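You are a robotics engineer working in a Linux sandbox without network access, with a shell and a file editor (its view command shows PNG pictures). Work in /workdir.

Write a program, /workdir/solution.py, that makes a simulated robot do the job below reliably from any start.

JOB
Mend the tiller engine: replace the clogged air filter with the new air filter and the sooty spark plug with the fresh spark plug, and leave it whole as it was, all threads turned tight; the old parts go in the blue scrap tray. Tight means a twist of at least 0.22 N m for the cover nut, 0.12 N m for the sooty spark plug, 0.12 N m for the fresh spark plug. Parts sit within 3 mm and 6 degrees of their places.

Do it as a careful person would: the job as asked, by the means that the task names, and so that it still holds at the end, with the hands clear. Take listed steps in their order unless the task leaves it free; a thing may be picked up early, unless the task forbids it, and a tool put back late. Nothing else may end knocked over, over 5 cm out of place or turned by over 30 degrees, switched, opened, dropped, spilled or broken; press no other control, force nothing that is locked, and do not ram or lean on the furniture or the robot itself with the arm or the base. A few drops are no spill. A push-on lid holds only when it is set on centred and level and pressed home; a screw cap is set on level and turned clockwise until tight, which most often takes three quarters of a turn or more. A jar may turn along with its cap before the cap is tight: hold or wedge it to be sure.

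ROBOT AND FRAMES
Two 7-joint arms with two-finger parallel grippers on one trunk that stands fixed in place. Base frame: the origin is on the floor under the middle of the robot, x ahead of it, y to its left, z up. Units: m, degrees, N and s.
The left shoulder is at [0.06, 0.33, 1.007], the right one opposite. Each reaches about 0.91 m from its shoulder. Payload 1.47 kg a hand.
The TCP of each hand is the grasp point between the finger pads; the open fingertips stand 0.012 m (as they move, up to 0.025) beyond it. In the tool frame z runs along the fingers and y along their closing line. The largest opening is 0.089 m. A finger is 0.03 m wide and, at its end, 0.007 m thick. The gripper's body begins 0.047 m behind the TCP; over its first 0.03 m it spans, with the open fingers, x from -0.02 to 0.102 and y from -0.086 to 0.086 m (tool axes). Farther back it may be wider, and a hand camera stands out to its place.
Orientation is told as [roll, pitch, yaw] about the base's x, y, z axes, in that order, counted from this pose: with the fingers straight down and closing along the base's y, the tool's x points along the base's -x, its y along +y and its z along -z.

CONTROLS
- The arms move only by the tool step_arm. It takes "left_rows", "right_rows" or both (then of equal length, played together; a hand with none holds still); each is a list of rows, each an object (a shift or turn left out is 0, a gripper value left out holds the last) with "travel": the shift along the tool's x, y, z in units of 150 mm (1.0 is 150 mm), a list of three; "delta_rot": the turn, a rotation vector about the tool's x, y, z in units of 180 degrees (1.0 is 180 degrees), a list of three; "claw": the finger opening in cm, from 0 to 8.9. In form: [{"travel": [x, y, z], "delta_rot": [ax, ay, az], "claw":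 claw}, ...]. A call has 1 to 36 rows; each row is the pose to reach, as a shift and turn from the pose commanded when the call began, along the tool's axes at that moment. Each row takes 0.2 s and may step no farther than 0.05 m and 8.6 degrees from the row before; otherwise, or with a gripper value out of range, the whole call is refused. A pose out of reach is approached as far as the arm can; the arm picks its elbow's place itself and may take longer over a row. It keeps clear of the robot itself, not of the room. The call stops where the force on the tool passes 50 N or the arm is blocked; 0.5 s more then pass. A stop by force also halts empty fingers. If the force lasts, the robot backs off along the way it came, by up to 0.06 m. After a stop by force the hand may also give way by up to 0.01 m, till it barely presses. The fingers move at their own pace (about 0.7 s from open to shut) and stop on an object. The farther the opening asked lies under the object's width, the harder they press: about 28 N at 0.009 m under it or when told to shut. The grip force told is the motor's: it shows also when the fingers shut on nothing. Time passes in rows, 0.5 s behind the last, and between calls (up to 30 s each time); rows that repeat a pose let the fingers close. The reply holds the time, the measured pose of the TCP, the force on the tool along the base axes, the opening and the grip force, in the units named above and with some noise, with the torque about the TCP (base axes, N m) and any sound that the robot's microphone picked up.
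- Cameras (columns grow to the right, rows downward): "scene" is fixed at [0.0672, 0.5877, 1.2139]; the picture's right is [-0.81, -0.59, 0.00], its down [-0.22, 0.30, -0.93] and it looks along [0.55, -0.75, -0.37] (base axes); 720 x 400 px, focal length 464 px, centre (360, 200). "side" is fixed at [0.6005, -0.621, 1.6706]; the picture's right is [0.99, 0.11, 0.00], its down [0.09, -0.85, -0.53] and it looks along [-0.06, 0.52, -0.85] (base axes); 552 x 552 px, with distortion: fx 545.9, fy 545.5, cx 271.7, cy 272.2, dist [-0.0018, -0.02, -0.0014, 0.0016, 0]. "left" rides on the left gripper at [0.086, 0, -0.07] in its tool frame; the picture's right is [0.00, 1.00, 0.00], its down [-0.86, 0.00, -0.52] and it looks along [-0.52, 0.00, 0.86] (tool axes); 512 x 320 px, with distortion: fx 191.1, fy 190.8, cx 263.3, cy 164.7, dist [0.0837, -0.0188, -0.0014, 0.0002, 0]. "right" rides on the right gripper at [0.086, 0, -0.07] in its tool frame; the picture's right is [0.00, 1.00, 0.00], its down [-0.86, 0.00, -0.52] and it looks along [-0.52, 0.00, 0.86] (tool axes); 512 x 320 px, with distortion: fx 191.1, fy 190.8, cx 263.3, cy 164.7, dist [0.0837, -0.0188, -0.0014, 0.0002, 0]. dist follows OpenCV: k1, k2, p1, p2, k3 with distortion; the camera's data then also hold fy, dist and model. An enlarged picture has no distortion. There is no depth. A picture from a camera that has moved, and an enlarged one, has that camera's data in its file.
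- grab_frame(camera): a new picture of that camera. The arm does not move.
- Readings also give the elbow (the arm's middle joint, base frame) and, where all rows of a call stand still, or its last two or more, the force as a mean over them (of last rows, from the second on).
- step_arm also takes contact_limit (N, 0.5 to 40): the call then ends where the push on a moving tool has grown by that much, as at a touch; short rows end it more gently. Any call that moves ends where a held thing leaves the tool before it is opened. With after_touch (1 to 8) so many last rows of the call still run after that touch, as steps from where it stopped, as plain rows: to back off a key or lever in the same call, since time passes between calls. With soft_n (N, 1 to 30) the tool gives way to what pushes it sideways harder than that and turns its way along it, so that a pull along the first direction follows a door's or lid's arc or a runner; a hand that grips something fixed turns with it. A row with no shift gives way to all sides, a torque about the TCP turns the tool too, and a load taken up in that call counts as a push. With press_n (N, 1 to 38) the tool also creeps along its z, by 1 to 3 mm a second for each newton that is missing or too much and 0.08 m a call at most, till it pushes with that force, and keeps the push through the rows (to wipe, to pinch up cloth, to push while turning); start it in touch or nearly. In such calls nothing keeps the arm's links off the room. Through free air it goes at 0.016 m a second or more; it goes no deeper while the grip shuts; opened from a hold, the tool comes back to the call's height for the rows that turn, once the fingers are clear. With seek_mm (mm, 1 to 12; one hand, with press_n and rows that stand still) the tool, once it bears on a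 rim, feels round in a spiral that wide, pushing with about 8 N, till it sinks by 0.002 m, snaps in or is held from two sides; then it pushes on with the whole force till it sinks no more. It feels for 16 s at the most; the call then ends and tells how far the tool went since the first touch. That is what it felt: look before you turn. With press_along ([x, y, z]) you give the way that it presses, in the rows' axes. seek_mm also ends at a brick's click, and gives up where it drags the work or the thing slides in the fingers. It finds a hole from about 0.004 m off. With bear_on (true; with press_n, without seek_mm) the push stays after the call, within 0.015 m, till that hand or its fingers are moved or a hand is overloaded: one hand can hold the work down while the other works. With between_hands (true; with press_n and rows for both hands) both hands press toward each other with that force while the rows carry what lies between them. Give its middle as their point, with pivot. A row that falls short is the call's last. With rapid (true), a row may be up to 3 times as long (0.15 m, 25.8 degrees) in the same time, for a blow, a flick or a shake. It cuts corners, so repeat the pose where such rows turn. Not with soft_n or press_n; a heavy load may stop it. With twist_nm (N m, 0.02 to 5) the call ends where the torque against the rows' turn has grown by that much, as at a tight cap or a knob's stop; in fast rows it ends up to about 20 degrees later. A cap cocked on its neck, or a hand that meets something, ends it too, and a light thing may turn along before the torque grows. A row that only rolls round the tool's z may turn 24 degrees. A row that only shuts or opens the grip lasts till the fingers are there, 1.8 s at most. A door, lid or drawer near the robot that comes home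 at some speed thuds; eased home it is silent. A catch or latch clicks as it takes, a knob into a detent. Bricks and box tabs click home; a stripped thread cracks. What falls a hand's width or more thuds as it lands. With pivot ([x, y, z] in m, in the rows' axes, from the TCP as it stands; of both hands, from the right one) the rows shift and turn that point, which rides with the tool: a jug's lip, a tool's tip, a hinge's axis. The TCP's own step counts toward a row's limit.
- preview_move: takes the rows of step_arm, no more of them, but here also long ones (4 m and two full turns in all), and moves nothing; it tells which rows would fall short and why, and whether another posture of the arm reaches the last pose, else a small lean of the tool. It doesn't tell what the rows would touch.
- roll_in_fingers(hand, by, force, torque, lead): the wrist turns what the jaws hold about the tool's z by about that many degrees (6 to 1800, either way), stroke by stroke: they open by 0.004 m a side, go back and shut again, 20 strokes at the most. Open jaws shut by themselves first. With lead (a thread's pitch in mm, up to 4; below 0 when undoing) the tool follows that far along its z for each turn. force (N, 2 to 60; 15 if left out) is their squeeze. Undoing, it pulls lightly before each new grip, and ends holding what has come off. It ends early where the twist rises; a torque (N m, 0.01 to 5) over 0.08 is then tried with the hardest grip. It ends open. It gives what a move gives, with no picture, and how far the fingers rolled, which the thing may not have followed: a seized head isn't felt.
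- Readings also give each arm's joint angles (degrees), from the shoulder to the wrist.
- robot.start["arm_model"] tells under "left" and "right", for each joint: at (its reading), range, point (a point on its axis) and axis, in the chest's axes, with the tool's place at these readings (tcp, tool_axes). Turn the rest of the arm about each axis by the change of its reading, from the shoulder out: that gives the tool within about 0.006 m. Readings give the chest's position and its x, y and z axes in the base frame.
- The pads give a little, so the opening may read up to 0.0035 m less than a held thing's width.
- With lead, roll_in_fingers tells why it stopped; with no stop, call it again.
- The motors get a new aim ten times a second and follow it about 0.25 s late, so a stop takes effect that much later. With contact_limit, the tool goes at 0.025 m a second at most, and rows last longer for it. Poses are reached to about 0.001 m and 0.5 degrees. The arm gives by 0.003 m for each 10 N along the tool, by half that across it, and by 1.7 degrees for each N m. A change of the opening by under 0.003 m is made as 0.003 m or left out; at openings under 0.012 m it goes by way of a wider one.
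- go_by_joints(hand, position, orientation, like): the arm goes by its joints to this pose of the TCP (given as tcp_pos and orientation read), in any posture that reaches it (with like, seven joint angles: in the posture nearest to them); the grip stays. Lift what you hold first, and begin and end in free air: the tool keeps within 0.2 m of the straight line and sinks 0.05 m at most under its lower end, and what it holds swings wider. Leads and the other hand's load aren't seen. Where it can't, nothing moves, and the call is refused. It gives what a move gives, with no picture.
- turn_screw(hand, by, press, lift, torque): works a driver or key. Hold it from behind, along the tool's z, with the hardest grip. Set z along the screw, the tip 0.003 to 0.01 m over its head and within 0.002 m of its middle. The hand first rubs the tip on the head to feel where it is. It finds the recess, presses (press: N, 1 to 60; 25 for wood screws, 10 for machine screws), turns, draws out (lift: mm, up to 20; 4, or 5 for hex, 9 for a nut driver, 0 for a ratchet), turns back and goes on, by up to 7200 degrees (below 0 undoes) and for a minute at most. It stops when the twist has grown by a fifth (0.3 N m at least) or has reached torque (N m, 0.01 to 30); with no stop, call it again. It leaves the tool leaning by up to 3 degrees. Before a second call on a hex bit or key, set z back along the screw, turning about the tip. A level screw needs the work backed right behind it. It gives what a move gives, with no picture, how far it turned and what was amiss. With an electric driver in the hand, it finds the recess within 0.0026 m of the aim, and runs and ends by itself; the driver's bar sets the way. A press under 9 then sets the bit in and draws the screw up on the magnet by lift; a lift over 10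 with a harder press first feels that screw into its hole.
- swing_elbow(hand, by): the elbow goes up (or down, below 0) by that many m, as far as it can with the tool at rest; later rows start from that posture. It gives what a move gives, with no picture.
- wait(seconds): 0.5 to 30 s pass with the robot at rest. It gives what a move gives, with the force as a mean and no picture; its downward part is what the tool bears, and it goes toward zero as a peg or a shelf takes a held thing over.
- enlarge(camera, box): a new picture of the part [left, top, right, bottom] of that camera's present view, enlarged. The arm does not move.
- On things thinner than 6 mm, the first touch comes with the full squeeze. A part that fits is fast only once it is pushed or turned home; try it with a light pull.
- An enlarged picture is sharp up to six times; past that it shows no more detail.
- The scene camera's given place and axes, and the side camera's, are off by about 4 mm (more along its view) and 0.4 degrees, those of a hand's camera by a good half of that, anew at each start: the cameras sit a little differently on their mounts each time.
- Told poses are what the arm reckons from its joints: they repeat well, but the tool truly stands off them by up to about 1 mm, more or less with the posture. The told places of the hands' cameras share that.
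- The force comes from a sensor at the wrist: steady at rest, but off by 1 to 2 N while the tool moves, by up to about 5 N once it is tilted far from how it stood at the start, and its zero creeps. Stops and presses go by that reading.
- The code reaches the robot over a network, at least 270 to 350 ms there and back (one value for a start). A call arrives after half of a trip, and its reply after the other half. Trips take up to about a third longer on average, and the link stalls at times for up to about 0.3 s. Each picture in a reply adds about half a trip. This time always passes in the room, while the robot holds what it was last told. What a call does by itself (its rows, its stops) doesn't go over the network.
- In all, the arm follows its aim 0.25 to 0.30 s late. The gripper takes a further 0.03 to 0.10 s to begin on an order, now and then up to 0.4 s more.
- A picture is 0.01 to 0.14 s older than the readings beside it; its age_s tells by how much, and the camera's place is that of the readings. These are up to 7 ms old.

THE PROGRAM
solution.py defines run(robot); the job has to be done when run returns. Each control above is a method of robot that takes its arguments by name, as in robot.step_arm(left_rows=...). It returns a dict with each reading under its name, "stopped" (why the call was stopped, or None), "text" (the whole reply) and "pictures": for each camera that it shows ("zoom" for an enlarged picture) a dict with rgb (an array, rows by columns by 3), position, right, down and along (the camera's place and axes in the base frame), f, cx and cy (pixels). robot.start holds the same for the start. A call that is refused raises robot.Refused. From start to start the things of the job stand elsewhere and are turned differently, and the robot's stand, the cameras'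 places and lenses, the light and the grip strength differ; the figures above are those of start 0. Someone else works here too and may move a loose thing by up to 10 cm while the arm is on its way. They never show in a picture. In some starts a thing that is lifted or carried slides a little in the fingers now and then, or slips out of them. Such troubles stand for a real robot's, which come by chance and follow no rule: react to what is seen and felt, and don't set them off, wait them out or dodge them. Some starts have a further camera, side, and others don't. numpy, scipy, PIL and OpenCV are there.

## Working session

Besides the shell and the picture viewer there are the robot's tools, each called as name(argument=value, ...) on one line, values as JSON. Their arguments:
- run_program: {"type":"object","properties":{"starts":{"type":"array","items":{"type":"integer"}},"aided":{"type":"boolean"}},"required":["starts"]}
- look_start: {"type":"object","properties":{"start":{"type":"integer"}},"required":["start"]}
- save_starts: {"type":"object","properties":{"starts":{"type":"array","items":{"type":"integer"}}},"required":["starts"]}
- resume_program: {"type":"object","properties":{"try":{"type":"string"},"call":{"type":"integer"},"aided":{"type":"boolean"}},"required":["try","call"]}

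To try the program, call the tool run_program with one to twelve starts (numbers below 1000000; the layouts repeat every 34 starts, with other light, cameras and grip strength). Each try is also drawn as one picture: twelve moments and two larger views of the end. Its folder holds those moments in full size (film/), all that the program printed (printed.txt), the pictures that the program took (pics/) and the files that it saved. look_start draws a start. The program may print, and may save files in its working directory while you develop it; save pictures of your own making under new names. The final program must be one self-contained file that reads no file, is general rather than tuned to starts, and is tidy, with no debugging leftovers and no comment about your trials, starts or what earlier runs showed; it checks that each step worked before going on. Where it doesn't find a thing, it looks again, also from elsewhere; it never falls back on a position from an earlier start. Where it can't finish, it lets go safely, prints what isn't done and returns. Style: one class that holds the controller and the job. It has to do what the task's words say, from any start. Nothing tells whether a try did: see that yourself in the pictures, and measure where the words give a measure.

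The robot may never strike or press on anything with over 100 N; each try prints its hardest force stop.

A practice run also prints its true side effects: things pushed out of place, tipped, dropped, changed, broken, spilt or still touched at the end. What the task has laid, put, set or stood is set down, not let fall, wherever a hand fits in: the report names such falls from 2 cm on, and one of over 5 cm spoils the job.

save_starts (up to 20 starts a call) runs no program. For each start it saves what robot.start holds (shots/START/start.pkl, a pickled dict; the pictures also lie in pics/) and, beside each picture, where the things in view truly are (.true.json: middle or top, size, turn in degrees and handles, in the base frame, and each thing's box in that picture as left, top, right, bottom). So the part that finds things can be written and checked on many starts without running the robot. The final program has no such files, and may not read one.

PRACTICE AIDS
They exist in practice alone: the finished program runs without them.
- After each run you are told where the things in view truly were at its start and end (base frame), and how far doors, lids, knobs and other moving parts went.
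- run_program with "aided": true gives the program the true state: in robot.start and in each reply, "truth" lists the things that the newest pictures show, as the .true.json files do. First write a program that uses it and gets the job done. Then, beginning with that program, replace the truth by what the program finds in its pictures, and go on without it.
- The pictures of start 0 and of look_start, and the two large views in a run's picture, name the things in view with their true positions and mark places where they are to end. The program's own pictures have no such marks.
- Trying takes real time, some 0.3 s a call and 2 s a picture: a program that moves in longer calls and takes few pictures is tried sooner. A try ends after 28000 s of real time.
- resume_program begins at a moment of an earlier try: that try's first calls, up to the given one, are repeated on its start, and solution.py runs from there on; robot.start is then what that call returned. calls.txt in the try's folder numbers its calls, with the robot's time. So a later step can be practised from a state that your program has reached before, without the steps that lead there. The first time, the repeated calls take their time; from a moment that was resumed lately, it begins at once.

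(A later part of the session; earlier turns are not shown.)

run_program(starts=[3,5,6,7,11,13,19,25,29,30,31,33], aided=true)

```text
start 3: the program ran to its end; ended at 672 s after 415 calls; force stops 0; side effects: te plug old is still touched; picture: runs/019_start3/film.png
truly, at the start (base frame, m): new air filter middle [0.73, -0.082, 0.764], turned 175.0 degrees; air cleaner cover middle [0.6, -0.032, 0.865], turned -90.0 degrees; fresh spark plug middle [0.59, -0.257, 0.749], turned 180.0 degrees; cover nut middle [0.6, -0.032, 0.909], turned -90.0 degrees; sooty spark plug middle [0.6, 0.088, 0.895], turned -90.0 degrees; blue scrap tray top [0.61, 0.32, 0.744], turned -90.0 degrees
truly, at the end (base frame, m): new air filter middle [0.6, -0.033, 0.856], turned -161.0 degrees; air cleaner cover middle [0.599, -0.032, 0.865], turned -96.0 degrees; fresh spark plug middle [0.59, -0.257, 0.749], turned 180.0 degrees; cover nut middle [0.6, -0.032, 0.909], turned -102.0 degrees; clogged air filter middle [0.646, 0.285, 0.768], turned -73.0 degrees; sooty spark plug middle [0.601, 0.088, 0.911], turned -173.0 degrees; blue scrap tray top [0.61, 0.32, 0.744], turned -90.0 degrees; scrap tray middle [0.61, 0.32, 0.755], turned -90.0 degrees; leaflet middle [0.898, 0.219, 0.873], turned -96.0 degrees
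FAILED RuntimeError('no clear way for the hand')

start 5: the program ran to its end; ended at 627 s after 408 calls; force stops 0; side effects: te plug old is still touched; picture: runs/019_start5/film.png
truly, at the start (base frame, m): new air filter middle [0.569, -0.28, 0.764], turned -43.0 degrees; air cleaner cover middle [0.7, -0.232, 0.865], turned -90.0 degrees; fresh spark plug middle [0.711, -0.316, 0.749], turned -14.0 degrees; cover nut middle [0.7, -0.232, 0.909], turned -90.0 degrees; sooty spark plug middle [0.7, -0.112, 0.895], turned -90.0 degrees; blue scrap tray top [0.71, 0.12, 0.744], turned -90.0 degrees
truly, at the end (base frame, m): new air filter middle [0.701, -0.232, 0.856], turned -41.0 degrees; air cleaner cover middle [0.7, -0.232, 0.865], turned -87.0 degrees; fresh spark plug middle [0.711, -0.316, 0.749], turned -14.0 degrees; cover nut middle [0.7, -0.232, 0.909], turned 62.0 degrees; clogged air filter middle [0.743, 0.067, 0.768], turned -89.0 degrees; sooty spark plug middle [0.7, -0.112, 0.911], turned 168.0 degrees; blue scrap tray top [0.71, 0.12, 0.744], turned -90.0 degrees; scrap tray middle [0.71, 0.12, 0.755], turned -90.0 degrees; leaflet middle [0.987, -0.107, 0.873], turned -107.0 degrees
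FAILED RuntimeError('no clear way for the hand')

start 6: the program ran to its end; ended at 645 s after 396 calls; force stops 0; side effects: none; picture: runs/019_start6/film.png
truly, at the start (base frame, m): new air filter middle [0.738, -0.168, 0.764], turned 12.0 degrees; air cleaner cover middle [0.6, -0.132, 0.865], turned -90.0 degrees; fresh spark plug middle [0.549, -0.311, 0.749], turned 100.0 degrees; cover nut middle [0.6, -0.132, 0.909], turned -90.0 degrees; sooty spark plug middle [0.6, -0.012, 0.895], turned -90.0 degrees; blue scrap tray top [0.61, 0.22, 0.744], turned -90.0 degrees
truly, at the end (base frame, m): new air filter middle [0.6, -0.132, 0.856], turned 19.0 degrees; air cleaner cover middle [0.6, -0.132, 0.865], turned -85.0 degrees; fresh spark plug middle [0.554, -0.312, 0.749], turned 98.0 degrees; cover nut middle [0.6, -0.132, 0.909], turned -109.0 degrees; sooty spark plug middle [0.588, 0.219, 0.753], turned 121.0 degrees; blue scrap tray top [0.61, 0.22, 0.744], turned -90.0 degrees
FAILED RuntimeError('the hand was stopped: stopped in row 5 (right hand): the held thing left the tool; the commanded pose is now the measured one')

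start 7: the program ran to its end; ended at 590 s after 375 calls; force stops 0; side effects: te plug old is still touched; picture: runs/019_start7/film.png
truly, at the start (base frame, m): new air filter middle [0.646, -0.163, 0.764], turned 65.0 degrees; air cleaner cover middle [0.6, -0.032, 0.865], turned -90.0 degrees; fresh spark plug middle [0.682, -0.086, 0.749], turned -62.0 degrees; cover nut middle [0.6, -0.032, 0.909], turned -90.0 degrees; sooty spark plug middle [0.6, 0.088, 0.895], turned -90.0 degrees; blue scrap tray top [0.61, 0.32, 0.744], turned -90.0 degrees
truly, at the end (base frame, m): new air filter middle [0.601, -0.032, 0.856], turned 79.0 degrees; air cleaner cover middle [0.6, -0.031, 0.865], turned -91.0 degrees; fresh spark plug middle [0.682, -0.086, 0.749], turned -62.0 degrees; cover nut middle [0.6, -0.032, 0.909], turned -99.0 degrees; clogged air filter middle [0.644, 0.286, 0.768], turned -69.0 degrees; sooty spark plug middle [0.601, 0.088, 0.911], turned -173.0 degrees; blue scrap tray top [0.61, 0.32, 0.744], turned -90.0 degrees; scrap tray middle [0.61, 0.32, 0.755], turned -90.0 degrees; leaflet middle [0.938, 0.189, 0.873], turned -101.0 degrees
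FAILED RuntimeError('no clear way for the hand')

start 11: the program ran to its end; ended at 636 s after 407 calls; force stops 0; side effects: te plug old is still touched; picture: runs/019_start11/film.png
truly, at the start (base frame, m): new air filter middle [0.768, -0.177, 0.764], turned -127.0 degrees; air cleaner cover middle [0.6, -0.032, 0.865], turned -90.0 degrees; fresh spark plug middle [0.633, -0.223, 0.749], turned -137.0 degrees; cover nut middle [0.6, -0.032, 0.909], turned -90.0 degrees; sooty spark plug middle [0.6, 0.088, 0.895], turned -90.0 degrees; blue scrap tray top [0.61, 0.32, 0.744], turned -90.0 degrees
truly, at the end (base frame, m): new air filter middle [0.601, -0.033, 0.856], turned -107.0 degrees; air cleaner cover middle [0.6, -0.033, 0.865], turned -91.0 degrees; fresh spark plug middle [0.633, -0.223, 0.749], turned -137.0 degrees; cover nut middle [0.6, -0.032, 0.909], turned -99.0 degrees; clogged air filter middle [0.644, 0.286, 0.768], turned -71.0 degrees; sooty spark plug middle [0.599, 0.088, 0.911], turned -172.0 degrees; blue scrap tray top [0.61, 0.32, 0.744], turned -90.0 degrees; leaflet middle [0.828, 0.187, 0.873], turned -92.0 degrees; scrap tray middle [0.61, 0.32, 0.755], turned -90.0 degrees
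FAILED RuntimeError('no clear way for the hand')

start 13: the program ran to its end; ended at 582 s after 369 calls; force stops 0; side effects: te plug old is still touched; picture: runs/019_start13/film.png
truly, at the start (base frame, m): new air filter middle [0.481, -0.059, 0.764], turned 71.0 degrees; air cleaner cover middle [0.6, -0.032, 0.865], turned -90.0 degrees; fresh spark plug middle [0.534, -0.211, 0.749], turned -109.0 degrees; cover nut middle [0.6, -0.032, 0.909], turned -90.0 degrees; sooty spark plug middle [0.6, 0.088, 0.895], turned -90.0 degrees; blue scrap tray top [0.61, 0.32, 0.744], turned -90.0 degrees
truly, at the end (base frame, m): new air filter middle [0.601, -0.031, 0.856], turned 68.0 degrees; air cleaner cover middle [0.6, -0.033, 0.865], turned -92.0 degrees; fresh spark plug middle [0.534, -0.211, 0.749], turned -109.0 degrees; cover nut middle [0.6, -0.032, 0.909], turned -98.0 degrees; clogged air filter middle [0.642, 0.283, 0.768], turned -69.0 degrees; sooty spark plug middle [0.601, 0.087, 0.911], turned -173.0 degrees; blue scrap tray top [0.61, 0.32, 0.744], turned -90.0 degrees; scrap tray middle [0.61, 0.32, 0.755], turned -90.0 degrees; leaflet middle [0.903, -0.01, 0.873], turned -77.0 degrees
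FAILED RuntimeError('no clear way for the hand')

start 19: the program ran to its end; ended at 791 s after 467 calls; force stops 0; side effects: none; picture: runs/019_start19/film.png
truly, at the start (base frame, m): new air filter middle [0.484, -0.171, 0.764], turned 123.0 degrees; air cleaner cover middle [0.6, -0.132, 0.865], turned -90.0 degrees; fresh spark plug middle [0.64, -0.223, 0.749], turned 138.0 degrees; cover nut middle [0.6, -0.132, 0.909], turned -90.0 degrees; sooty spark plug middle [0.6, -0.012, 0.895], turned -90.0 degrees; blue scrap tray top [0.61, 0.22, 0.744], turned -90.0 degrees
truly, at the end (base frame, m): new air filter middle [0.601, -0.132, 0.856], turned 121.0 degrees; air cleaner cover middle [0.6, -0.132, 0.865], turned -84.0 degrees; fresh spark plug middle [0.549, -0.27, 0.787], turned 158.0 degrees; cover nut middle [0.6, -0.132, 0.909], turned -106.0 degrees; sooty spark plug middle [0.579, 0.203, 0.753], turned -57.0 degrees; blue scrap tray top [0.61, 0.22, 0.744], turned -90.0 degrees; leaflet middle [0.91, -0.12, 0.873], turned -70.0 degrees
FAILED RuntimeError('no way to take the fresh plug')

start 25: the program ran to its end; ended at 475 s after 310 calls; force stops 0; side effects: te nut is still touched; picture: runs/019_start25/film.png
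truly, at the start (base frame, m): new air filter middle [0.708, -0.34, 0.764], turned 107.0 degrees; air cleaner cover middle [0.6, -0.182, 0.865], turned -90.0 degrees; fresh spark plug middle [0.585, -0.294, 0.749], turned 12.0 degrees; cover nut middle [0.6, -0.182, 0.909], turned -90.0 degrees; sooty spark plug middle [0.6, -0.062, 0.895], turned -90.0 degrees; blue scrap tray top [0.61, 0.17, 0.744], turned -90.0 degrees
truly, at the end (base frame, m): new air filter middle [0.6, -0.182, 0.856], turned 123.0 degrees; air cleaner cover middle [0.601, -0.182, 0.866], turned -81.0 degrees; fresh spark plug middle [0.585, -0.294, 0.749], turned 12.0 degrees; cover nut middle [0.6, -0.182, 0.915], turned -10.0 degrees; clogged air filter middle [0.644, 0.116, 0.768], turned -92.0 degrees; sooty spark plug middle [0.6, -0.062, 0.895], turned -90.0 degrees; blue scrap tray top [0.61, 0.17, 0.744], turned -90.0 degrees; leaflet middle [0.914, -0.055, 0.873], turned -79.0 degrees; scrap tray middle [0.61, 0.17, 0.755], turned -90.0 degrees
FAILED RuntimeError('the cover nut does not get tight')

start 29: the program ran to its end; ended at 601 s after 365 calls; force stops 0; side effects: te plug old is still touched; picture: runs/019_start29/film.png
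truly, at the start (base frame, m): new air filter middle [0.504, -0.27, 0.764], turned -153.0 degrees; air cleaner cover middle [0.6, -0.032, 0.865], turned -90.0 degrees; fresh spark plug middle [0.576, -0.092, 0.749], turned 80.0 degrees; cover nut middle [0.6, -0.032, 0.909], turned -90.0 degrees; sooty spark plug middle [0.6, 0.088, 0.895], turned -90.0 degrees; blue scrap tray top [0.61, 0.32, 0.744], turned -90.0 degrees
truly, at the end (base frame, m): new air filter middle [0.601, -0.032, 0.856], turned -132.0 degrees; air cleaner cover middle [0.601, -0.032, 0.865], turned -91.0 degrees; fresh spark plug middle [0.576, -0.092, 0.749], turned 80.0 degrees; cover nut middle [0.6, -0.032, 0.909], turned -102.0 degrees; clogged air filter middle [0.65, 0.286, 0.768], turned -69.0 degrees; sooty spark plug middle [0.6, 0.088, 0.91], turned -172.0 degrees; blue scrap tray top [0.61, 0.32, 0.744], turned -90.0 degrees; scrap tray middle [0.61, 0.32, 0.755], turned -90.0 degrees; leaflet middle [0.932, 0.018, 0.873], turned -72.0 degrees
FAILED RuntimeError('no clear way for the hand')

start 30: the program ran to its end; ended at 753 s after 498 calls; force stops 0; side effects: te plug is still touched; picture: runs/019_start30/film.png
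truly, at the start (base frame, m): new air filter middle [0.648, 0.004, 0.764], turned 80.0 degrees; air cleaner cover middle [0.6, 0.168, 0.865], turned -90.0 degrees; fresh spark plug middle [0.685, 0.181, 0.749], turned -142.0 degrees; cover nut middle [0.6, 0.168, 0.909], turned -90.0 degrees; sooty spark plug middle [0.6, 0.288, 0.895], turned -90.0 degrees; blue scrap tray top [0.61, 0.52, 0.744], turned -90.0 degrees
truly, at the end (base frame, m): new air filter middle [0.6, 0.169, 0.856], turned 92.0 degrees; air cleaner cover middle [0.6, 0.167, 0.865], turned -92.0 degrees; fresh spark plug middle [0.546, 0.025, 0.801], turned 119.0 degrees; cover nut middle [0.6, 0.168, 0.909], turned 34.0 degrees; clogged air filter middle [0.576, 0.573, 0.768], turned -56.0 degrees; sooty spark plug middle [0.588, 0.5, 0.753], turned 113.0 degrees; blue scrap tray top [0.61, 0.52, 0.744], turned -90.0 degrees; leaflet middle [0.946, 0.173, 0.873], turned -78.0 degrees
FAILED RuntimeError('the plug does not go into the block')

start 31: the program ran to its end; ended at 664 s after 399 calls; force stops 0; side effects: none; picture: runs/019_start31/film.png
truly, at the start (base frame, m): new air filter middle [0.746, -0.294, 0.764], turned 88.0 degrees; air cleaner cover middle [0.6, -0.332, 0.865], turned -90.0 degrees; fresh spark plug middle [0.604, -0.551, 0.749], turned 126.0 degrees; cover nut middle [0.6, -0.332, 0.909], turned -90.0 degrees; sooty spark plug middle [0.6, -0.212, 0.895], turned -90.0 degrees; blue scrap tray top [0.61, 0.02, 0.744], turned -90.0 degrees; scrap tray middle [0.61, 0.02, 0.755], turned -90.0 degrees
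truly, at the end (base frame, m): new air filter middle [0.6, -0.333, 0.856], turned 85.0 degrees; air cleaner cover middle [0.6, -0.333, 0.865], turned -91.0 degrees; fresh spark plug middle [0.55, -0.471, 0.787], turned 134.0 degrees; cover nut middle [0.6, -0.332, 0.909], turned 53.0 degrees; clogged air filter middle [0.575, 0.074, 0.768], turned -57.0 degrees; sooty spark plug middle [0.59, 0.004, 0.753], turned -76.0 degrees; blue scrap tray top [0.61, 0.02, 0.744], turned -90.0 degrees; leaflet middle [0.902, -0.304, 0.873], turned -90.0 degrees
FAILED RuntimeError('no way to take the fresh plug')

start 33: the program ran to its end; ended at 726 s after 419 calls; force stops 0; side effects: none; picture: runs/019_start33/film.png
truly, at the start (base frame, m): new air filter middle [0.716, -0.255, 0.764], turned 73.0 degrees; air cleaner cover middle [0.6, -0.132, 0.865], turned -90.0 degrees; fresh spark plug middle [0.528, -0.151, 0.752], turned 85.0 degrees; cover nut middle [0.6, -0.132, 0.909], turned -90.0 degrees; sooty spark plug middle [0.6, -0.012, 0.895], turned -90.0 degrees; blue scrap tray top [0.61, 0.22, 0.744], turned -90.0 degrees
truly, at the end (base frame, m): new air filter middle [0.6, -0.132, 0.856], turned 87.0 degrees; air cleaner cover middle [0.6, -0.131, 0.865], turned -85.0 degrees; fresh spark plug middle [0.55, -0.271, 0.787], turned 157.0 degrees; cover nut middle [0.6, -0.132, 0.909], turned -106.0 degrees; clogged air filter middle [0.643, 0.166, 0.768], turned -89.0 degrees; sooty spark plug middle [0.58, 0.2, 0.753], turned -64.0 degrees; blue scrap tray top [0.61, 0.22, 0.744], turned -90.0 degrees
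FAILED RuntimeError('no way to take the fresh plug')
```

```bash
cd /workdir; for d in runs/019_*; do echo "== $d"; grep -v "held travel\|step \|knob\|free \|slip_on" $d/log.txt | cut -c1-170 | grep -v "^  File\|^    \(~\|self\|m\.\|return\|goal\)" | tail -22; done
```

```text
== runs/019_start11
   preview: right hand would fall short: row 2, 3, 4, 5, 6, 7, 8, 9, 10, 11, 12, 13, 14 (row 2: the arm is stretched; short by 0.016 m and 12.0 degrees; another posture o
   preview: right hand would fall short: row 3, 4, 5, 6, 7, 8, 9, 10, 11, 12, 13, 14 (row 3: the arm is stretched; short by 0.007 m and 5.0 degrees; another posture of th
   preview: right hand would fall short: row 3, 4, 5, 6, 7, 8, 9, 10, 11, 12, 13, 14, 15, 16, 17, 18, 19, 20, 21, 22, 23, 24, 25, 26, 27 (row 3: the arm is stretched; sho
   preview: right hand would fall short: row 3, 4, 5, 6, 7, 8, 9, 10, 11, 12, 13, 14 (row 3: the arm is stretched; short by 0.006 m and 5.0 degrees; another posture of th
   preview: right hand would fall short: row 3, 4, 5, 6, 7, 8, 9, 10, 11, 12, 13, 14, 15, 16, 17, 18, 19, 20, 21, 22, 23, 24, 25, 26, 27 (row 3: the arm is stretched; sho
   preview: right hand would fall short: row 3, 4, 5, 6, 7, 8, 9, 10, 11, 12, 13, 14, 15 (row 3: the arm is stretched; short by 0.008 m and 5.0 degrees; another posture o
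   preview: right hand would fall short: row 3, 4, 5, 6, 7, 8, 9, 10, 11, 12, 13, 14, 15, 16, 17, 18, 19, 20, 21, 22, 23, 24, 25, 26, 27 (row 3: the arm is stretched; sho
   preview: right hand would fall short: row 3, 4, 5, 6, 7, 8, 9, 10, 11, 12, 13 (row 3: the arm is stretched; short by 0.005 m and 4.0 degrees; another posture of the ar
   preview: right hand would fall short: row 3, 4, 5, 6, 7, 8, 9, 10, 11, 12, 13, 14, 15, 16, 17, 18, 19, 20, 21, 22, 23, 24, 25, 26, 27 (row 3: the arm is stretched; sho
   preview: right hand would fall short: row 3, 4, 5, 6, 7, 8, 9, 10, 11, 12, 13, 14, 15, 16, 17, 18, 19, 20, 21, 22, 23, 24, 25, 26, 27, 28 (row 3: the arm is stretched;
   preview: right hand would fall short: row 4, 5, 6, 7, 8, 9, 10, 11, 27 (row 4: the arm is stretched; short by 0.007 m and 7.0 degrees; another posture of the arm reach
   preview: right hand would fall short: row 3, 4, 5, 6, 7, 8, 9, 10, 11, 12, 13, 14, 15, 16, 17, 18 (row 3: the arm is stretched; short by 0.012 m and 6.0 degrees; anoth
   preview: right hand would fall short: row 2, 3, 4, 5, 6, 7, 8, 9, 10, 11, 12, 13, 14 (row 2: the arm is stretched; short by 0.013 m and 10.0 degrees; another posture o
   preview: right hand would fall short: row 3, 4, 5, 6, 7, 8, 9, 10, 11, 12, 13, 14, 15, 16 (row 3: the arm is stretched; short by 0.009 m and 5.0 degrees; another postu
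   preview: right hand would fall short: row 2, 3, 4, 5, 6, 7, 8, 9, 10, 11, 12, 13, 14 (row 2: the arm is stretched; short by 0.011 m and 9.0 degrees; another posture of
   preview: right hand would fall short: row 3, 4, 5, 6, 7, 8, 9, 10, 11, 12, 13, 14, 15 (row 3: the arm is stretched; short by 0.008 m and 5.0 degrees; another posture o
   preview: right hand would fall short: row 2, 3, 4, 5, 6, 7, 8, 9, 10, 11, 12, 13, 14 (row 2: the arm is stretched; short by 0.01 m and 8.0 degrees; another posture of 
624 c407 FAILED Traceback (most recent call last):
                            ~~~~^^^^^^^^^^^^
    raise RuntimeError('no clear way for the hand')
RuntimeError: no clear way for the hand
 None [22.3, 52.1, 32.0, 53.2, -25.1, 80.1, -140.2]
== runs/019_start13
   preview: right hand would fall short: row 2, 3, 4, 5, 6, 7, 8, 9, 10, 11, 12, 13, 14 (row 2: the arm is stretched; short by 0.015 m and 12.0 degrees; another posture o
   preview: right hand would fall short: row 3, 4, 5, 6, 7, 8, 9, 10, 11, 12, 13, 14, 15, 16, 17, 18 (row 3: the arm is stretched; short by 0.014 m and 7.0 degrees; anoth
   preview: right hand would fall short: row 2, 3, 4, 5, 6, 7, 8, 9, 10, 11, 12, 13, 14 (row 2: the arm is stretched; short by 0.016 m and 12.0 degrees; another posture o
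   preview: right hand would fall short: row 3, 4, 5, 6, 7, 8, 9, 10, 11, 12, 13, 14 (row 3: the arm is stretched; short by 0.007 m and 5.0 degrees; another posture of th
   preview: right hand would fall short: row 3, 4, 5, 6, 7, 8, 9, 10, 11, 12, 13, 14, 15, 16, 17, 18, 19, 20, 21, 22, 23, 24, 25, 26, 27 (row 3: the arm is stretched; sho
   preview: right hand would fall short: row 3, 4, 5, 6, 7, 8, 9, 10, 11, 12, 13 (row 3: the arm is stretched; short by 0.006 m and 5.0 degrees; another posture of the ar
   preview: right hand would fall short: row 3, 4, 5, 6, 7, 8, 9, 10, 11, 12, 13, 14, 15, 16, 17, 18, 19, 20, 21, 22, 23, 24, 25, 26, 27 (row 3: the arm is stretched; sho
   preview: right hand would fall short: row 3, 4, 5, 6, 7, 8, 9, 10, 11, 12, 13, 14, 15 (row 3: the arm is stretched; short by 0.009 m and 6.0 degrees; another posture o
   preview: right hand would fall short: row 3, 4, 5, 6, 7, 8, 9, 10, 11, 12, 13, 14, 15, 16, 17, 18, 19, 20, 21, 22, 23, 24, 25, 26, 27 (row 3: the arm is stretched; sho
   preview: right hand would fall short: row 3, 4, 5, 6, 7, 8, 9, 10, 11, 12, 13 (row 3: the arm is stretched; short by 0.006 m and 5.0 degrees; another posture of the ar
   preview: right hand would fall short: row 3, 4, 5, 6, 7, 8, 9, 10, 11, 12, 13, 14, 15, 16, 17, 18, 19, 20, 21, 22, 23, 24, 25, 26, 27 (row 3: the arm is stretched; sho
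   preview: right hand would fall short: row 3, 4, 5, 6, 7, 8, 9, 10, 11, 12 (row 3: the arm is stretched; short by 0.005 m and 4.0 degrees; another posture of the arm re
   preview: right hand would fall short: row 3, 4, 5, 6, 7, 8, 9, 10, 11, 12, 13, 14, 15, 16, 17, 18, 19, 20, 21, 22, 23, 24, 25, 26, 27 (row 3: the arm is stretched; sho
   preview: right hand would fall short: row 3, 4, 5, 6, 7, 8, 9, 10, 11, 12, 13, 14, 15, 16, 17, 18, 19, 20, 21, 22, 23, 24, 25, 26, 27, 28 (row 3: the arm is stretched;
   preview: right hand would fall short: row 4, 5, 6, 7, 8, 9, 10, 11, 27 (row 4: the arm is stretched; short by 0.007 m and 6.0 degrees; another posture of the arm reach
   preview: right hand would fall short: row 3, 4, 5, 6, 7, 8, 9, 10, 11, 12, 13, 14, 15, 16, 17, 18 (row 3: the arm is stretched; short by 0.013 m and 7.0 degrees; anoth
   preview: right hand would fall short: row 2, 3, 4, 5, 6, 7, 8, 9, 10, 11, 12, 13, 14 (row 2: the arm is stretched; short by 0.013 m and 10.0 degrees; another posture o
571 c369 FAILED Traceback (most recent call last):
                            ~~~~^^^^^^^^^^^^
    raise RuntimeError('no clear way for the hand')
RuntimeError: no clear way for the hand
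 None [22.7, 52.7, 32.0, 52.2, -25.3, 80.8, -139.7]
== runs/019_start19
26 c19 hand right
269 c166 moved clogged filter [642.93 165.93 749.78] [642. 169. 744.] 0
371 c223 start cover nut 0 7.0
513 c296 tighten -8.9 [0.   0.25 0.2  0.26 0.35 0.39] 16.7
513 c296 tight cover nut 1901.67
692 c401 missed fresh plug True 24.4
695 c406 moved fresh plug [ 618.63 -246.73  753.49] [ 616.82 -243.97  753.49] 98
714 c418 missed fresh plug True 24.0
717 c423 moved fresh plug [ 616.82 -243.97  753.49] [ 613.03 -241.18  753.49] 98
751 c444 moved fresh plug [ 707.4  -235.49  754.02] [ 708.22 -232.19  753.49] 98
772 c457 level [ -24.   33.   -0.  126.   86.   82. -158.] [0.2461, -0.412, 1.2237]
784 c463 block (0, 0) 11.72
791 c467 back [ 10.  11.  -3. 119.   0.  50. -60.] [0.164, -0.3151, 1.285]
791 c467 FAILED Traceback (most recent call last):
                            ~~~~^^^^^^^^^^^^
    grasp = self.hover(name)
    raise RuntimeError(f'no way to take the {name}')
RuntimeError: no way to take the fresh plug
 None [10.0, 10.6, -3.1, 119.1, 0.5, 50.4, -60.0]
== runs/019_start25
26 c19 hand right
253 c160 moved clogged filter [643.02 115.74 749.81] [644. 116. 744.] 0
307 c190 missed cover True 60.3
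309 c195 moved cover [ 470.  -432.   739.5] [ 452.  -495.   739.5] 0
372 c232 start cover nut 0 6.2
474 c310 FAILED Traceback (most recent call last):
                            ~~~~^^^^^^^^^^^^
           ~~~~~~~~~~~~~^^
    raise RuntimeError(f'the {name} does not get tight')
RuntimeError: the cover nut does not get tight
 None [65.0, 92.1, -117.8, 92.1, 91.2, 118.0, 175.4]
== runs/019_start29
   preview: right hand would fall short: row 2, 3, 4, 5, 6, 7, 8, 9, 10, 11, 12, 13, 14 (row 2: the arm is stretched; short by 0.015 m and 12.0 degrees; another posture o
   preview: right hand would fall short: row 3, 4, 5, 6, 7, 8, 9, 10, 11, 12, 13, 14, 15 (row 3: the arm is stretched; short by 0.009 m and 6.0 degrees; another posture o
   preview: right hand would fall short: row 3, 4, 5, 6, 7, 8, 9, 10, 11, 12, 13, 14, 15, 16, 17, 18, 19, 20, 21, 22, 23, 24, 25, 26, 27 (row 3: the arm is stretched; sho
   preview: right hand would fall short: row 3, 4, 5, 6, 7, 8, 9, 10, 11, 12, 13, 14, 15 (row 3: the arm is stretched; short by 0.008 m and 6.0 degrees; another posture o
   preview: right hand would fall short: row 3, 4, 5, 6, 7, 8, 9, 10, 11, 12, 13, 14, 15, 16, 17, 18, 19, 20, 21, 22, 23, 24, 25, 26, 27 (row 3: the arm is stretched; sho
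   preview: right hand would fall short: row 3, 4, 5, 6, 7, 8, 9, 10, 11, 12, 13, 14, 15, 16, 17, 18 (row 3: the arm is stretched; short by 0.015 m and 7.0 degrees; anoth
   preview: right hand would fall short: row 2, 3, 4, 5, 6, 7, 8, 9, 10, 11, 12, 13, 14 (row 2: the arm is stretched; short by 0.017 m and 12.0 degrees; another posture o
   preview: right hand would fall short: row 3, 4, 5, 6, 7, 8, 9, 10, 11, 12, 13, 14, 15 (row 3: the arm is stretched; short by 0.008 m and 6.0 degrees; another posture o
   preview: right hand would fall short: row 3, 4, 5, 6, 7, 8, 9, 10, 11, 12, 13, 14, 15, 16, 17, 18, 19, 20, 21, 22, 23, 24, 25, 26, 27 (row 3: the arm is stretched; sho
   preview: right hand would fall short: row 3, 4, 5, 6, 7, 8, 9, 10, 11, 12, 13, 14 (row 3: the arm is stretched; short by 0.007 m and 5.0 degrees; another posture of th
   preview: right hand would fall short: row 3, 4, 5, 6, 7, 8, 9, 10, 11, 12, 13, 14, 15, 16, 17, 18, 19, 20, 21, 22, 23, 24, 25, 26, 27 (row 3: the arm is stretched; sho
   preview: right hand would fall short: row 3, 4, 5, 6, 7, 8, 9, 10, 11, 12, 13, 14, 15 (row 3: the arm is stretched; short by 0.009 m and 6.0 degrees; another posture o
   preview: right hand would fall short: row 3, 4, 5, 6, 7, 8, 9, 10, 11, 12, 13, 14, 15, 16, 17, 18, 19, 20, 21, 22, 23, 24, 25, 26, 27 (row 3: the arm is stretched; sho
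   preview: right hand would fall short: row 2, 3, 4, 5, 6, 7, 8, 9, 10, 11, 12, 13, 14, 15, 16, 17, 18 (row 2: the arm is stretched; short by 0.005 m and 2.0 degrees; an
   preview: right hand would fall short: row 2, 3, 4, 5, 6, 7, 8, 9, 10, 11, 12, 13, 14 (row 2: the arm is stretched; short by 0.012 m and 11.0 degrees; another posture o
   preview: right hand would fall short: row 3, 4, 5, 6, 7, 8, 9, 10, 11, 12, 13 (row 3: the arm is stretched; short by 0.006 m and 5.0 degrees; another posture of the ar
   preview: right hand would fall short: row 3, 4, 5, 6, 7, 8, 9, 10, 11, 12, 13, 14, 15, 16, 17, 18, 19, 20, 21, 22, 23, 24, 25, 26, 27 (row 3: the arm is stretched; sho
590 c365 FAILED Traceback (most recent call last):
                            ~~~~^^^^^^^^^^^^
    raise RuntimeError('no clear way for the hand')
RuntimeError: no clear way for the hand
 None [22.6, 52.6, 32.1, 52.2, -25.3, 80.7, -140.1]
== runs/019_start3
   preview: right hand would fall short: row 2, 3, 4, 5, 6, 7, 8, 9, 10, 11, 12, 13, 14 (row 2: the arm is stretched; short by 0.015 m and 12.0 degrees; another posture o
   preview: right hand would fall short: row 3, 4, 5, 6, 7, 8, 9, 10, 11, 12, 13, 14, 15, 16 (row 3: the arm is stretched; short by 0.009 m and 6.0 degrees; another postu
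   preview: right hand would fall short: row 3, 4, 5, 6, 7, 8, 9, 10, 11, 12, 13, 14, 15, 16, 17, 18, 19, 20, 21, 22, 23, 24, 25, 26, 27 (row 3: the arm is stretched; sho
   preview: right hand would fall short: row 3, 4, 5, 6, 7, 8, 9, 10, 11, 12, 13, 14, 15, 16, 17, 18 (row 3: the arm is stretched; short by 0.016 m and 8.0 degrees; anoth
   preview: right hand would fall short: row 2, 3, 4, 5, 6, 7, 8, 9, 10, 11, 12, 13, 14 (row 2: the arm is stretched; short by 0.016 m and 12.0 degrees; another posture o
   preview: right hand would fall short: row 3, 4, 5, 6, 7, 8, 9, 10, 11, 12, 13, 14 (row 3: the arm is stretched; short by 0.006 m and 4.0 degrees; another posture of th
   preview: right hand would fall short: row 3, 4, 5, 6, 7, 8, 9, 10, 11, 12, 13, 14, 15, 16, 17, 18, 19, 20, 21, 22, 23, 24, 25, 26, 27 (row 3: the arm is stretched; sho
   preview: right hand would fall short: row 3, 4, 5, 6, 7, 8, 9, 10, 11, 12, 13, 14 (row 3: the arm is stretched; short by 0.005 m and 4.0 degrees; another posture of th
   preview: right hand would fall short: row 3, 4, 5, 6, 7, 8, 9, 10, 11, 12, 13, 14, 15, 16, 17, 18, 19, 20, 21, 22, 23, 24, 25, 26, 27 (row 3: the arm is stretched; sho
   preview: right hand would fall short: row 3, 4, 5, 6, 7, 8, 9, 10, 11, 12, 13, 14, 15 (row 3: the arm is stretched; short by 0.009 m and 6.0 degrees; another posture o
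   preview: right hand would fall short: row 3, 4, 5, 6, 7, 8, 9, 10, 11, 12, 13, 14, 15, 16, 17, 18, 19, 20, 21, 22, 23, 24, 25, 26, 27 (row 3: the arm is stretched; sho
   preview: right hand would fall short: row 3, 4, 5, 6, 7, 8, 9, 10, 11, 12, 13 (row 3: the arm is stretched; short by 0.006 m and 5.0 degrees; another posture of the ar
   preview: right hand would fall short: row 3, 4, 5, 6, 7, 8, 9, 10, 11, 12, 13, 14, 15, 16, 17, 18, 19, 20, 21, 22, 23, 24, 25, 26, 27 (row 3: the arm is stretched; sho
   preview: right hand would fall short: row 3, 4, 5, 6, 7, 8, 9, 10, 11, 12, 13, 14, 15, 16, 17, 18, 19, 20, 21, 22, 23, 24, 25, 26, 27, 28 (row 3: the arm is stretched;
   preview: right hand would fall short: row 4, 5, 6, 7, 8, 9, 10, 11, 27 (row 4: the arm is stretched; short by 0.009 m and 8.0 degrees; another posture of the arm reach
   preview: right hand would fall short: row 3, 4, 5, 6, 7, 8, 9, 10, 11, 12, 13, 14, 15, 16, 17 (row 3: the arm is stretched; short by 0.012 m and 7.0 degrees; another p
   preview: right hand would fall short: row 2, 3, 4, 5, 6, 7, 8, 9, 10, 11, 12, 13, 14 (row 2: the arm is stretched; short by 0.013 m and 11.0 degrees; another posture o
660 c415 FAILED Traceback (most recent call last):
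                            ~~~~^^^^^^^^^^^^
    raise RuntimeError('no clear way for the hand')
RuntimeError: no clear way for the hand
 None [22.9, 52.8, 31.8, 51.7, -25.4, 81.3, -139.9]
== runs/019_start30
   preview: left hand would fall short: row 18, 19, 20, 21, 22, 23, 24, 25, 26, 27, 28, 29 (row 18: joint 7 at its end (1 is at the shoulder); short by 0.001 m and 4.0 de
   preview: left hand would fall short: row 11, 12, 13, 14, 15, 16, 17, 18, 19, 20 (row 11: the arm is stretched; short by 0.003 m and 4.0 degrees; another posture of the
   preview: left hand would fall short: row 17, 18, 19, 20, 21, 22, 23, 24, 25, 26 (row 17: joint 7 at its end (1 is at the shoulder); short by 0.0 m and 6.0 degrees; ano
   preview: left hand would fall short: row 11, 12, 13, 14, 15, 16, 17, 18, 19, 20 (row 11: the arm is stretched; short by 0.003 m and 4.0 degrees; another posture of the
   preview: left hand would fall short: row 17, 18, 19, 20, 21, 22, 23, 24, 25, 26 (row 17: joint 7 at its end (1 is at the shoulder); short by 0.0 m and 6.0 degrees; ano
   preview: left hand would fall short: row 11, 12, 13, 14, 15, 16, 17, 18, 19, 20 (row 11: the arm is stretched; short by 0.003 m and 4.0 degrees; another posture of the
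   preview: left hand would fall short: row 18, 19, 20, 21, 22, 23, 24, 25, 26, 27 (row 18: joint 7 at its end (1 is at the shoulder); short by 0.001 m and 7.0 degrees; a
689 c449 level [ 60.  41.  -4. 110. -87.  78. 151.] [0.1772, 0.1299, 1.1939]
698 c455 block (0, 0) 0.06
704 c460 block (1.5, 0) 0.11
712 c466 block (-1.5, 0) 0.21
716 c469 block (3, 0) 0.25
722 c473 block (-3, 0) 0.22
730 c480 block (0, 1.5) 1.86
739 c487 block (0, -1.5) 0.2
747 c494 block (4.5, 0) 0.25
752 c497 block (-4.5, 0) 0.22
753 c498 FAILED Traceback (most recent call last):
                            ~~~~^^^^^^^^^^^^
    raise RuntimeError('the plug does not go into the block')
RuntimeError: the plug does not go into the block
 None [60.6, 42.1, -3.0, 110.2, -87.1, 77.9, 151.7]
== runs/019_start31
26 c19 hand right
343 c212 start cover nut 0 6.2
476 c282 tighten -6.1 [0.   0.24 0.2  0.25 0.13 0.43 0.41] 17.2
476 c282 tight cover nut 1904.28
646 c389 level [ -32.   35.  -15.  123.   91.   88. -157.] [0.231, -0.453, 1.2169]
657 c395 block (0, 0) 9.34
663 c399 back [ 10.  15. -28. 115.   9.  52. -66.] [0.1839, -0.3331, 1.2779]
663 c399 FAILED Traceback (most recent call last):
                            ~~~~^^^^^^^^^^^^
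    grasp = self.hover(name)
    raise RuntimeError(f'no way to take the {name}')
RuntimeError: no way to take the fresh plug
 None [9.9, 15.2, -27.7, 114.7, 8.8, 52.3, -65.9]
== runs/019_start33
276 c171 moved clogged filter [643.07 165.71 749.86] [643. 166. 744.] 0
372 c224 start cover nut 0 6.5
510 c296 tighten -10.31 [0.   0.25 0.26 0.39 0.38] 16.8
510 c296 tight cover nut 1902.35
   preview: right hand would fall short: row 14, 15, 16, 17, 18, 19, 20, 21, 22, 23, 24, 25, 26 (row 14: joint 7 at its end (1 is at the shoulder); short by 0.011 m and 5
   preview: right hand would fall short: row 16, 17, 18, 19, 20, 21, 22, 23, 24 (row 16: joint 7 at its end (1 is at the shoulder); short by 0.005 m and 127.0 degrees; an
   preview: right hand would fall short: row 9, 10, 11, 12, 13, 14, 15, 16, 17 (row 9: the arm is stretched; short by 0.003 m and 6.0 degrees; another posture of the arm 
   preview: right hand would fall short: row 20, 21, 22, 23, 24, 25, 26, 27, 28 (row 20: joint 7 at its end (1 is at the shoulder); short by 0.001 m and 4.0 degrees; anot
   preview: right hand would fall short: row 9, 10, 11, 12, 13, 14, 15, 16, 17 (row 9: the arm is stretched; short by 0.002 m and 4.0 degrees; another posture of the arm 
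   preview: right hand would fall short: row 20, 21, 22, 23, 24, 25, 26, 27, 28 (row 20: joint 7 at its end (1 is at the shoulder); short by 0.001 m and 3.0 degrees; anot
   preview: right hand would fall short: row 9, 10, 11, 12, 13, 14, 15, 16, 17, 18 (row 9: the arm is stretched; short by 0.002 m and 4.0 degrees; another posture of the 
   preview: right hand would fall short: row 20, 21, 22, 23, 24, 25, 26, 27, 28, 29 (row 20: joint 7 at its end (1 is at the shoulder); short by 0.001 m and 4.0 degrees; 
687 c396 moved fresh plug [ 707.08 -235.32  750.13] [ 708.66 -237.24  753.49] 98
708 c409 level [ -83.   61.   63.  130.   47.   39. -142.] [0.14, -0.5898, 1.1278]
719 c415 block (0, 0) 9.87
726 c419 back [-37.  15.  46. 118. -14.  52. -50.] [0.1719, -0.367, 1.28]
726 c419 FAILED Traceback (most recent call last):
                            ~~~~^^^^^^^^^^^^
    grasp = self.hover(name)
    raise RuntimeError(f'no way to take the {name}')
RuntimeError: no way to take the fresh plug
 None [-37.0, 15.2, 46.3, 118.2, -13.7, 52.2, -49.9]
== runs/019_start5
   preview: right hand would fall short: row 2, 3, 4, 5, 6, 7, 8, 9, 10, 11, 12, 13 (row 2: the arm is stretched; short by 0.008 m and 7.0 degrees; another posture of the
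   preview: right hand would fall short: row 3, 4, 5, 6, 7, 8, 9, 10, 11 (row 3: the arm is stretched; short by 0.005 m and 2.0 degrees; another posture of the arm reache
   preview: right hand would fall short: row 2, 3, 4, 5, 6, 7, 8, 9, 10, 11, 12, 13 (row 2: the arm is stretched; short by 0.006 m and 5.0 degrees; another posture of the
   preview: right hand would fall short: row 4, 5, 6, 7, 8, 9 (row 4: the arm is stretched; short by 0.009 m and 6.0 degrees; another posture of the arm reaches the last 
   preview: right hand would fall short: row 4, 5, 6, 7, 8, 9, 10, 11, 12, 13, 14, 15, 16, 17, 18, 19, 20, 21, 22, 23, 24, 25, 26 (row 4: the arm is stretched; short by 0
   preview: right hand would fall short: row 4, 5, 6, 7, 8, 9, 10, 11 (row 4: the arm is stretched; short by 0.011 m and 7.0 degrees; another posture of the arm reaches t
   preview: right hand would fall short: row 4, 5, 6, 7, 8, 9, 10, 11, 12, 13, 14, 15, 16, 17, 18, 19, 20, 21, 22, 23, 24, 25, 26 (row 4: the arm is stretched; short by 0
   preview: right hand would fall short: row 3, 4, 5, 6, 7, 8, 9, 10, 11, 12, 13 (row 3: the arm is stretched; short by 0.007 m and 3.0 degrees; another posture of the ar
   preview: right hand would fall short: row 2, 3, 4, 5, 6, 7, 8, 9, 10, 11, 12, 13 (row 2: the arm is stretched; short by 0.009 m and 7.0 degrees; another posture of the
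   preview: right hand would fall short: row 4, 5, 6, 7, 8, 9 (row 4: the arm is stretched; short by 0.005 m and 4.0 degrees; another posture of the arm reaches the last 
   preview: right hand would fall short: row 4, 5, 6, 7, 8, 9, 10, 11, 12, 13, 14, 15, 16, 17, 18, 19, 20, 21, 22, 23, 24, 25, 26 (row 4: the arm is stretched; short by 0
   preview: right hand would fall short: row 4, 5, 6, 7, 8, 9, 10 (row 4: the arm is stretched; short by 0.01 m and 6.0 degrees; another posture of the arm reaches the la
   preview: right hand would fall short: row 4, 5, 6, 7, 8, 9, 10, 11, 12, 13, 14, 15, 16, 17, 18, 19, 20, 21, 22, 23, 24, 25, 26 (row 4: the arm is stretched; short by 0
   preview: right hand would fall short: row 4, 5, 6, 7, 8, 9, 10, 11, 12 (row 4: the arm is stretched; short by 0.012 m and 7.0 degrees; another posture of the arm reach
   preview: right hand would fall short: row 4, 5, 6, 7, 8, 9, 10, 11, 12, 13, 14, 15, 16, 17, 18, 19, 20, 21, 22, 23, 24, 25, 26 (row 4: the arm is stretched; short by 0
   preview: right hand would fall short: row 3, 4, 5, 6, 7, 8, 9, 10, 11, 12 (row 3: the arm is stretched; short by 0.006 m and 3.0 degrees; another posture of the arm re
   preview: right hand would fall short: row 2, 3, 4, 5, 6, 7, 8, 9, 10, 11, 12, 13 (row 2: the arm is stretched; short by 0.007 m and 6.0 degrees; another posture of the
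616 c408 FAILED Traceback (most recent call last):
                            ~~~~^^^^^^^^^^^^
    raise RuntimeError('no clear way for the hand')
RuntimeError: no clear way for the hand
 None [14.3, 46.9, 8.5, 57.0, -6.6, 76.6, -146.7]
== runs/019_start6
24 c19 hand right
258 c173 moved clogged filter [642.95 165.72 749.72] [645. 166. 744.] 0
351 c229 start cover nut 0 6.1
477 c295 tighten -10.5 [0.   0.29 0.18 0.19 0.23 0.41 0.44] 16.8
477 c295 tight cover nut 1900.67
644 c396 FAILED .py", line 810, in do
                       ~~~~~~~~~~~^^^^^^^^^^^^^^^^^^^^^^^^^^^^^^^^^^^^^^^^^^^^
    raise RuntimeError('the hand was stopped: ' + self.reading['stopped'])
RuntimeError: the hand was stopped: stopped in row 5 (right hand): the held thing left the tool; the commanded pose is now the measured one
 stopped in row 5 (right hand): the held thing left the tool; the commanded pose is now the measured one [45.4, 32.2, -45.3, 114.8, 31.9, 46.0, 45.1]
== runs/019_start7
   preview: right hand would fall short: row 2, 3, 4, 5, 6, 7, 8, 9, 10, 11, 12, 13, 14 (row 2: the arm is stretched; short by 0.016 m and 12.0 degrees; another posture o
   preview: right hand would fall short: row 3, 4, 5, 6, 7, 8, 9, 10, 11, 12, 13, 14, 15 (row 3: the arm is stretched; short by 0.007 m and 5.0 degrees; another posture o
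   preview: right hand would fall short: row 3, 4, 5, 6, 7, 8, 9, 10, 11, 12, 13, 14, 15, 16, 17, 18, 19, 20, 21, 22, 23, 24, 25, 26, 27 (row 3: the arm is stretched; sho
   preview: right hand would fall short: row 3, 4, 5, 6, 7, 8, 9, 10, 11, 12, 13, 14 (row 3: the arm is stretched; short by 0.006 m and 5.0 degrees; another posture of th
   preview: right hand would fall short: row 3, 4, 5, 6, 7, 8, 9, 10, 11, 12, 13, 14, 15, 16, 17, 18, 19, 20, 21, 22, 23, 24, 25, 26, 27 (row 3: the arm is stretched; sho
   preview: right hand would fall short: row 3, 4, 5, 6, 7, 8, 9, 10, 11, 12, 13, 14, 15 (row 3: the arm is stretched; short by 0.007 m and 5.0 degrees; another posture o
   preview: right hand would fall short: row 3, 4, 5, 6, 7, 8, 9, 10, 11, 12, 13, 14, 15, 16, 17, 18, 19, 20, 21, 22, 23, 24, 25, 26, 27 (row 3: the arm is stretched; sho
   preview: right hand would fall short: row 3, 4, 5, 6, 7, 8, 9, 10, 11, 12, 13 (row 3: the arm is stretched; short by 0.005 m and 4.0 degrees; another posture of the ar
   preview: right hand would fall short: row 3, 4, 5, 6, 7, 8, 9, 10, 11, 12, 13, 14, 15, 16, 17, 18, 19, 20, 21, 22, 23, 24, 25, 26, 27 (row 3: the arm is stretched; sho
   preview: right hand would fall short: row 3, 4, 5, 6, 7, 8, 9, 10, 11, 12, 13, 14, 15, 16, 17, 18, 19, 20, 21, 22, 23, 24, 25, 26, 27, 28 (row 3: the arm is stretched;
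   preview: right hand would fall short: row 4, 5, 6, 7, 8, 9, 10, 11, 27 (row 4: the arm is stretched; short by 0.008 m and 8.0 degrees; another posture of the arm reach
   preview: right hand would fall short: row 3, 4, 5, 6, 7, 8, 9, 10, 11, 12, 13, 14, 15, 16, 17, 18 (row 3: the arm is stretched; short by 0.012 m and 7.0 degrees; anoth
   preview: right hand would fall short: row 2, 3, 4, 5, 6, 7, 8, 9, 10, 11, 12, 13, 14 (row 2: the arm is stretched; short by 0.013 m and 10.0 degrees; another posture o
   preview: right hand would fall short: row 3, 4, 5, 6, 7, 8, 9, 10, 11, 12, 13, 14, 15, 16 (row 3: the arm is stretched; short by 0.01 m and 6.0 degrees; another postur
   preview: right hand would fall short: row 2, 3, 4, 5, 6, 7, 8, 9, 10, 11, 12, 13, 14 (row 2: the arm is stretched; short by 0.011 m and 8.0 degrees; another posture of
   preview: right hand would fall short: row 3, 4, 5, 6, 7, 8, 9, 10, 11, 12, 13, 14, 15 (row 3: the arm is stretched; short by 0.008 m and 6.0 degrees; another posture o
   preview: right hand would fall short: row 2, 3, 4, 5, 6, 7, 8, 9, 10, 11, 12, 13, 14 (row 2: the arm is stretched; short by 0.01 m and 8.0 degrees; another posture of 
579 c375 FAILED Traceback (most recent call last):
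                            ~~~~^^^^^^^^^^^^
    raise RuntimeError('no clear way for the hand')
RuntimeError: no clear way for the hand
 None [22.6, 52.5, 31.8, 52.4, -25.3, 80.5, -139.6]
```

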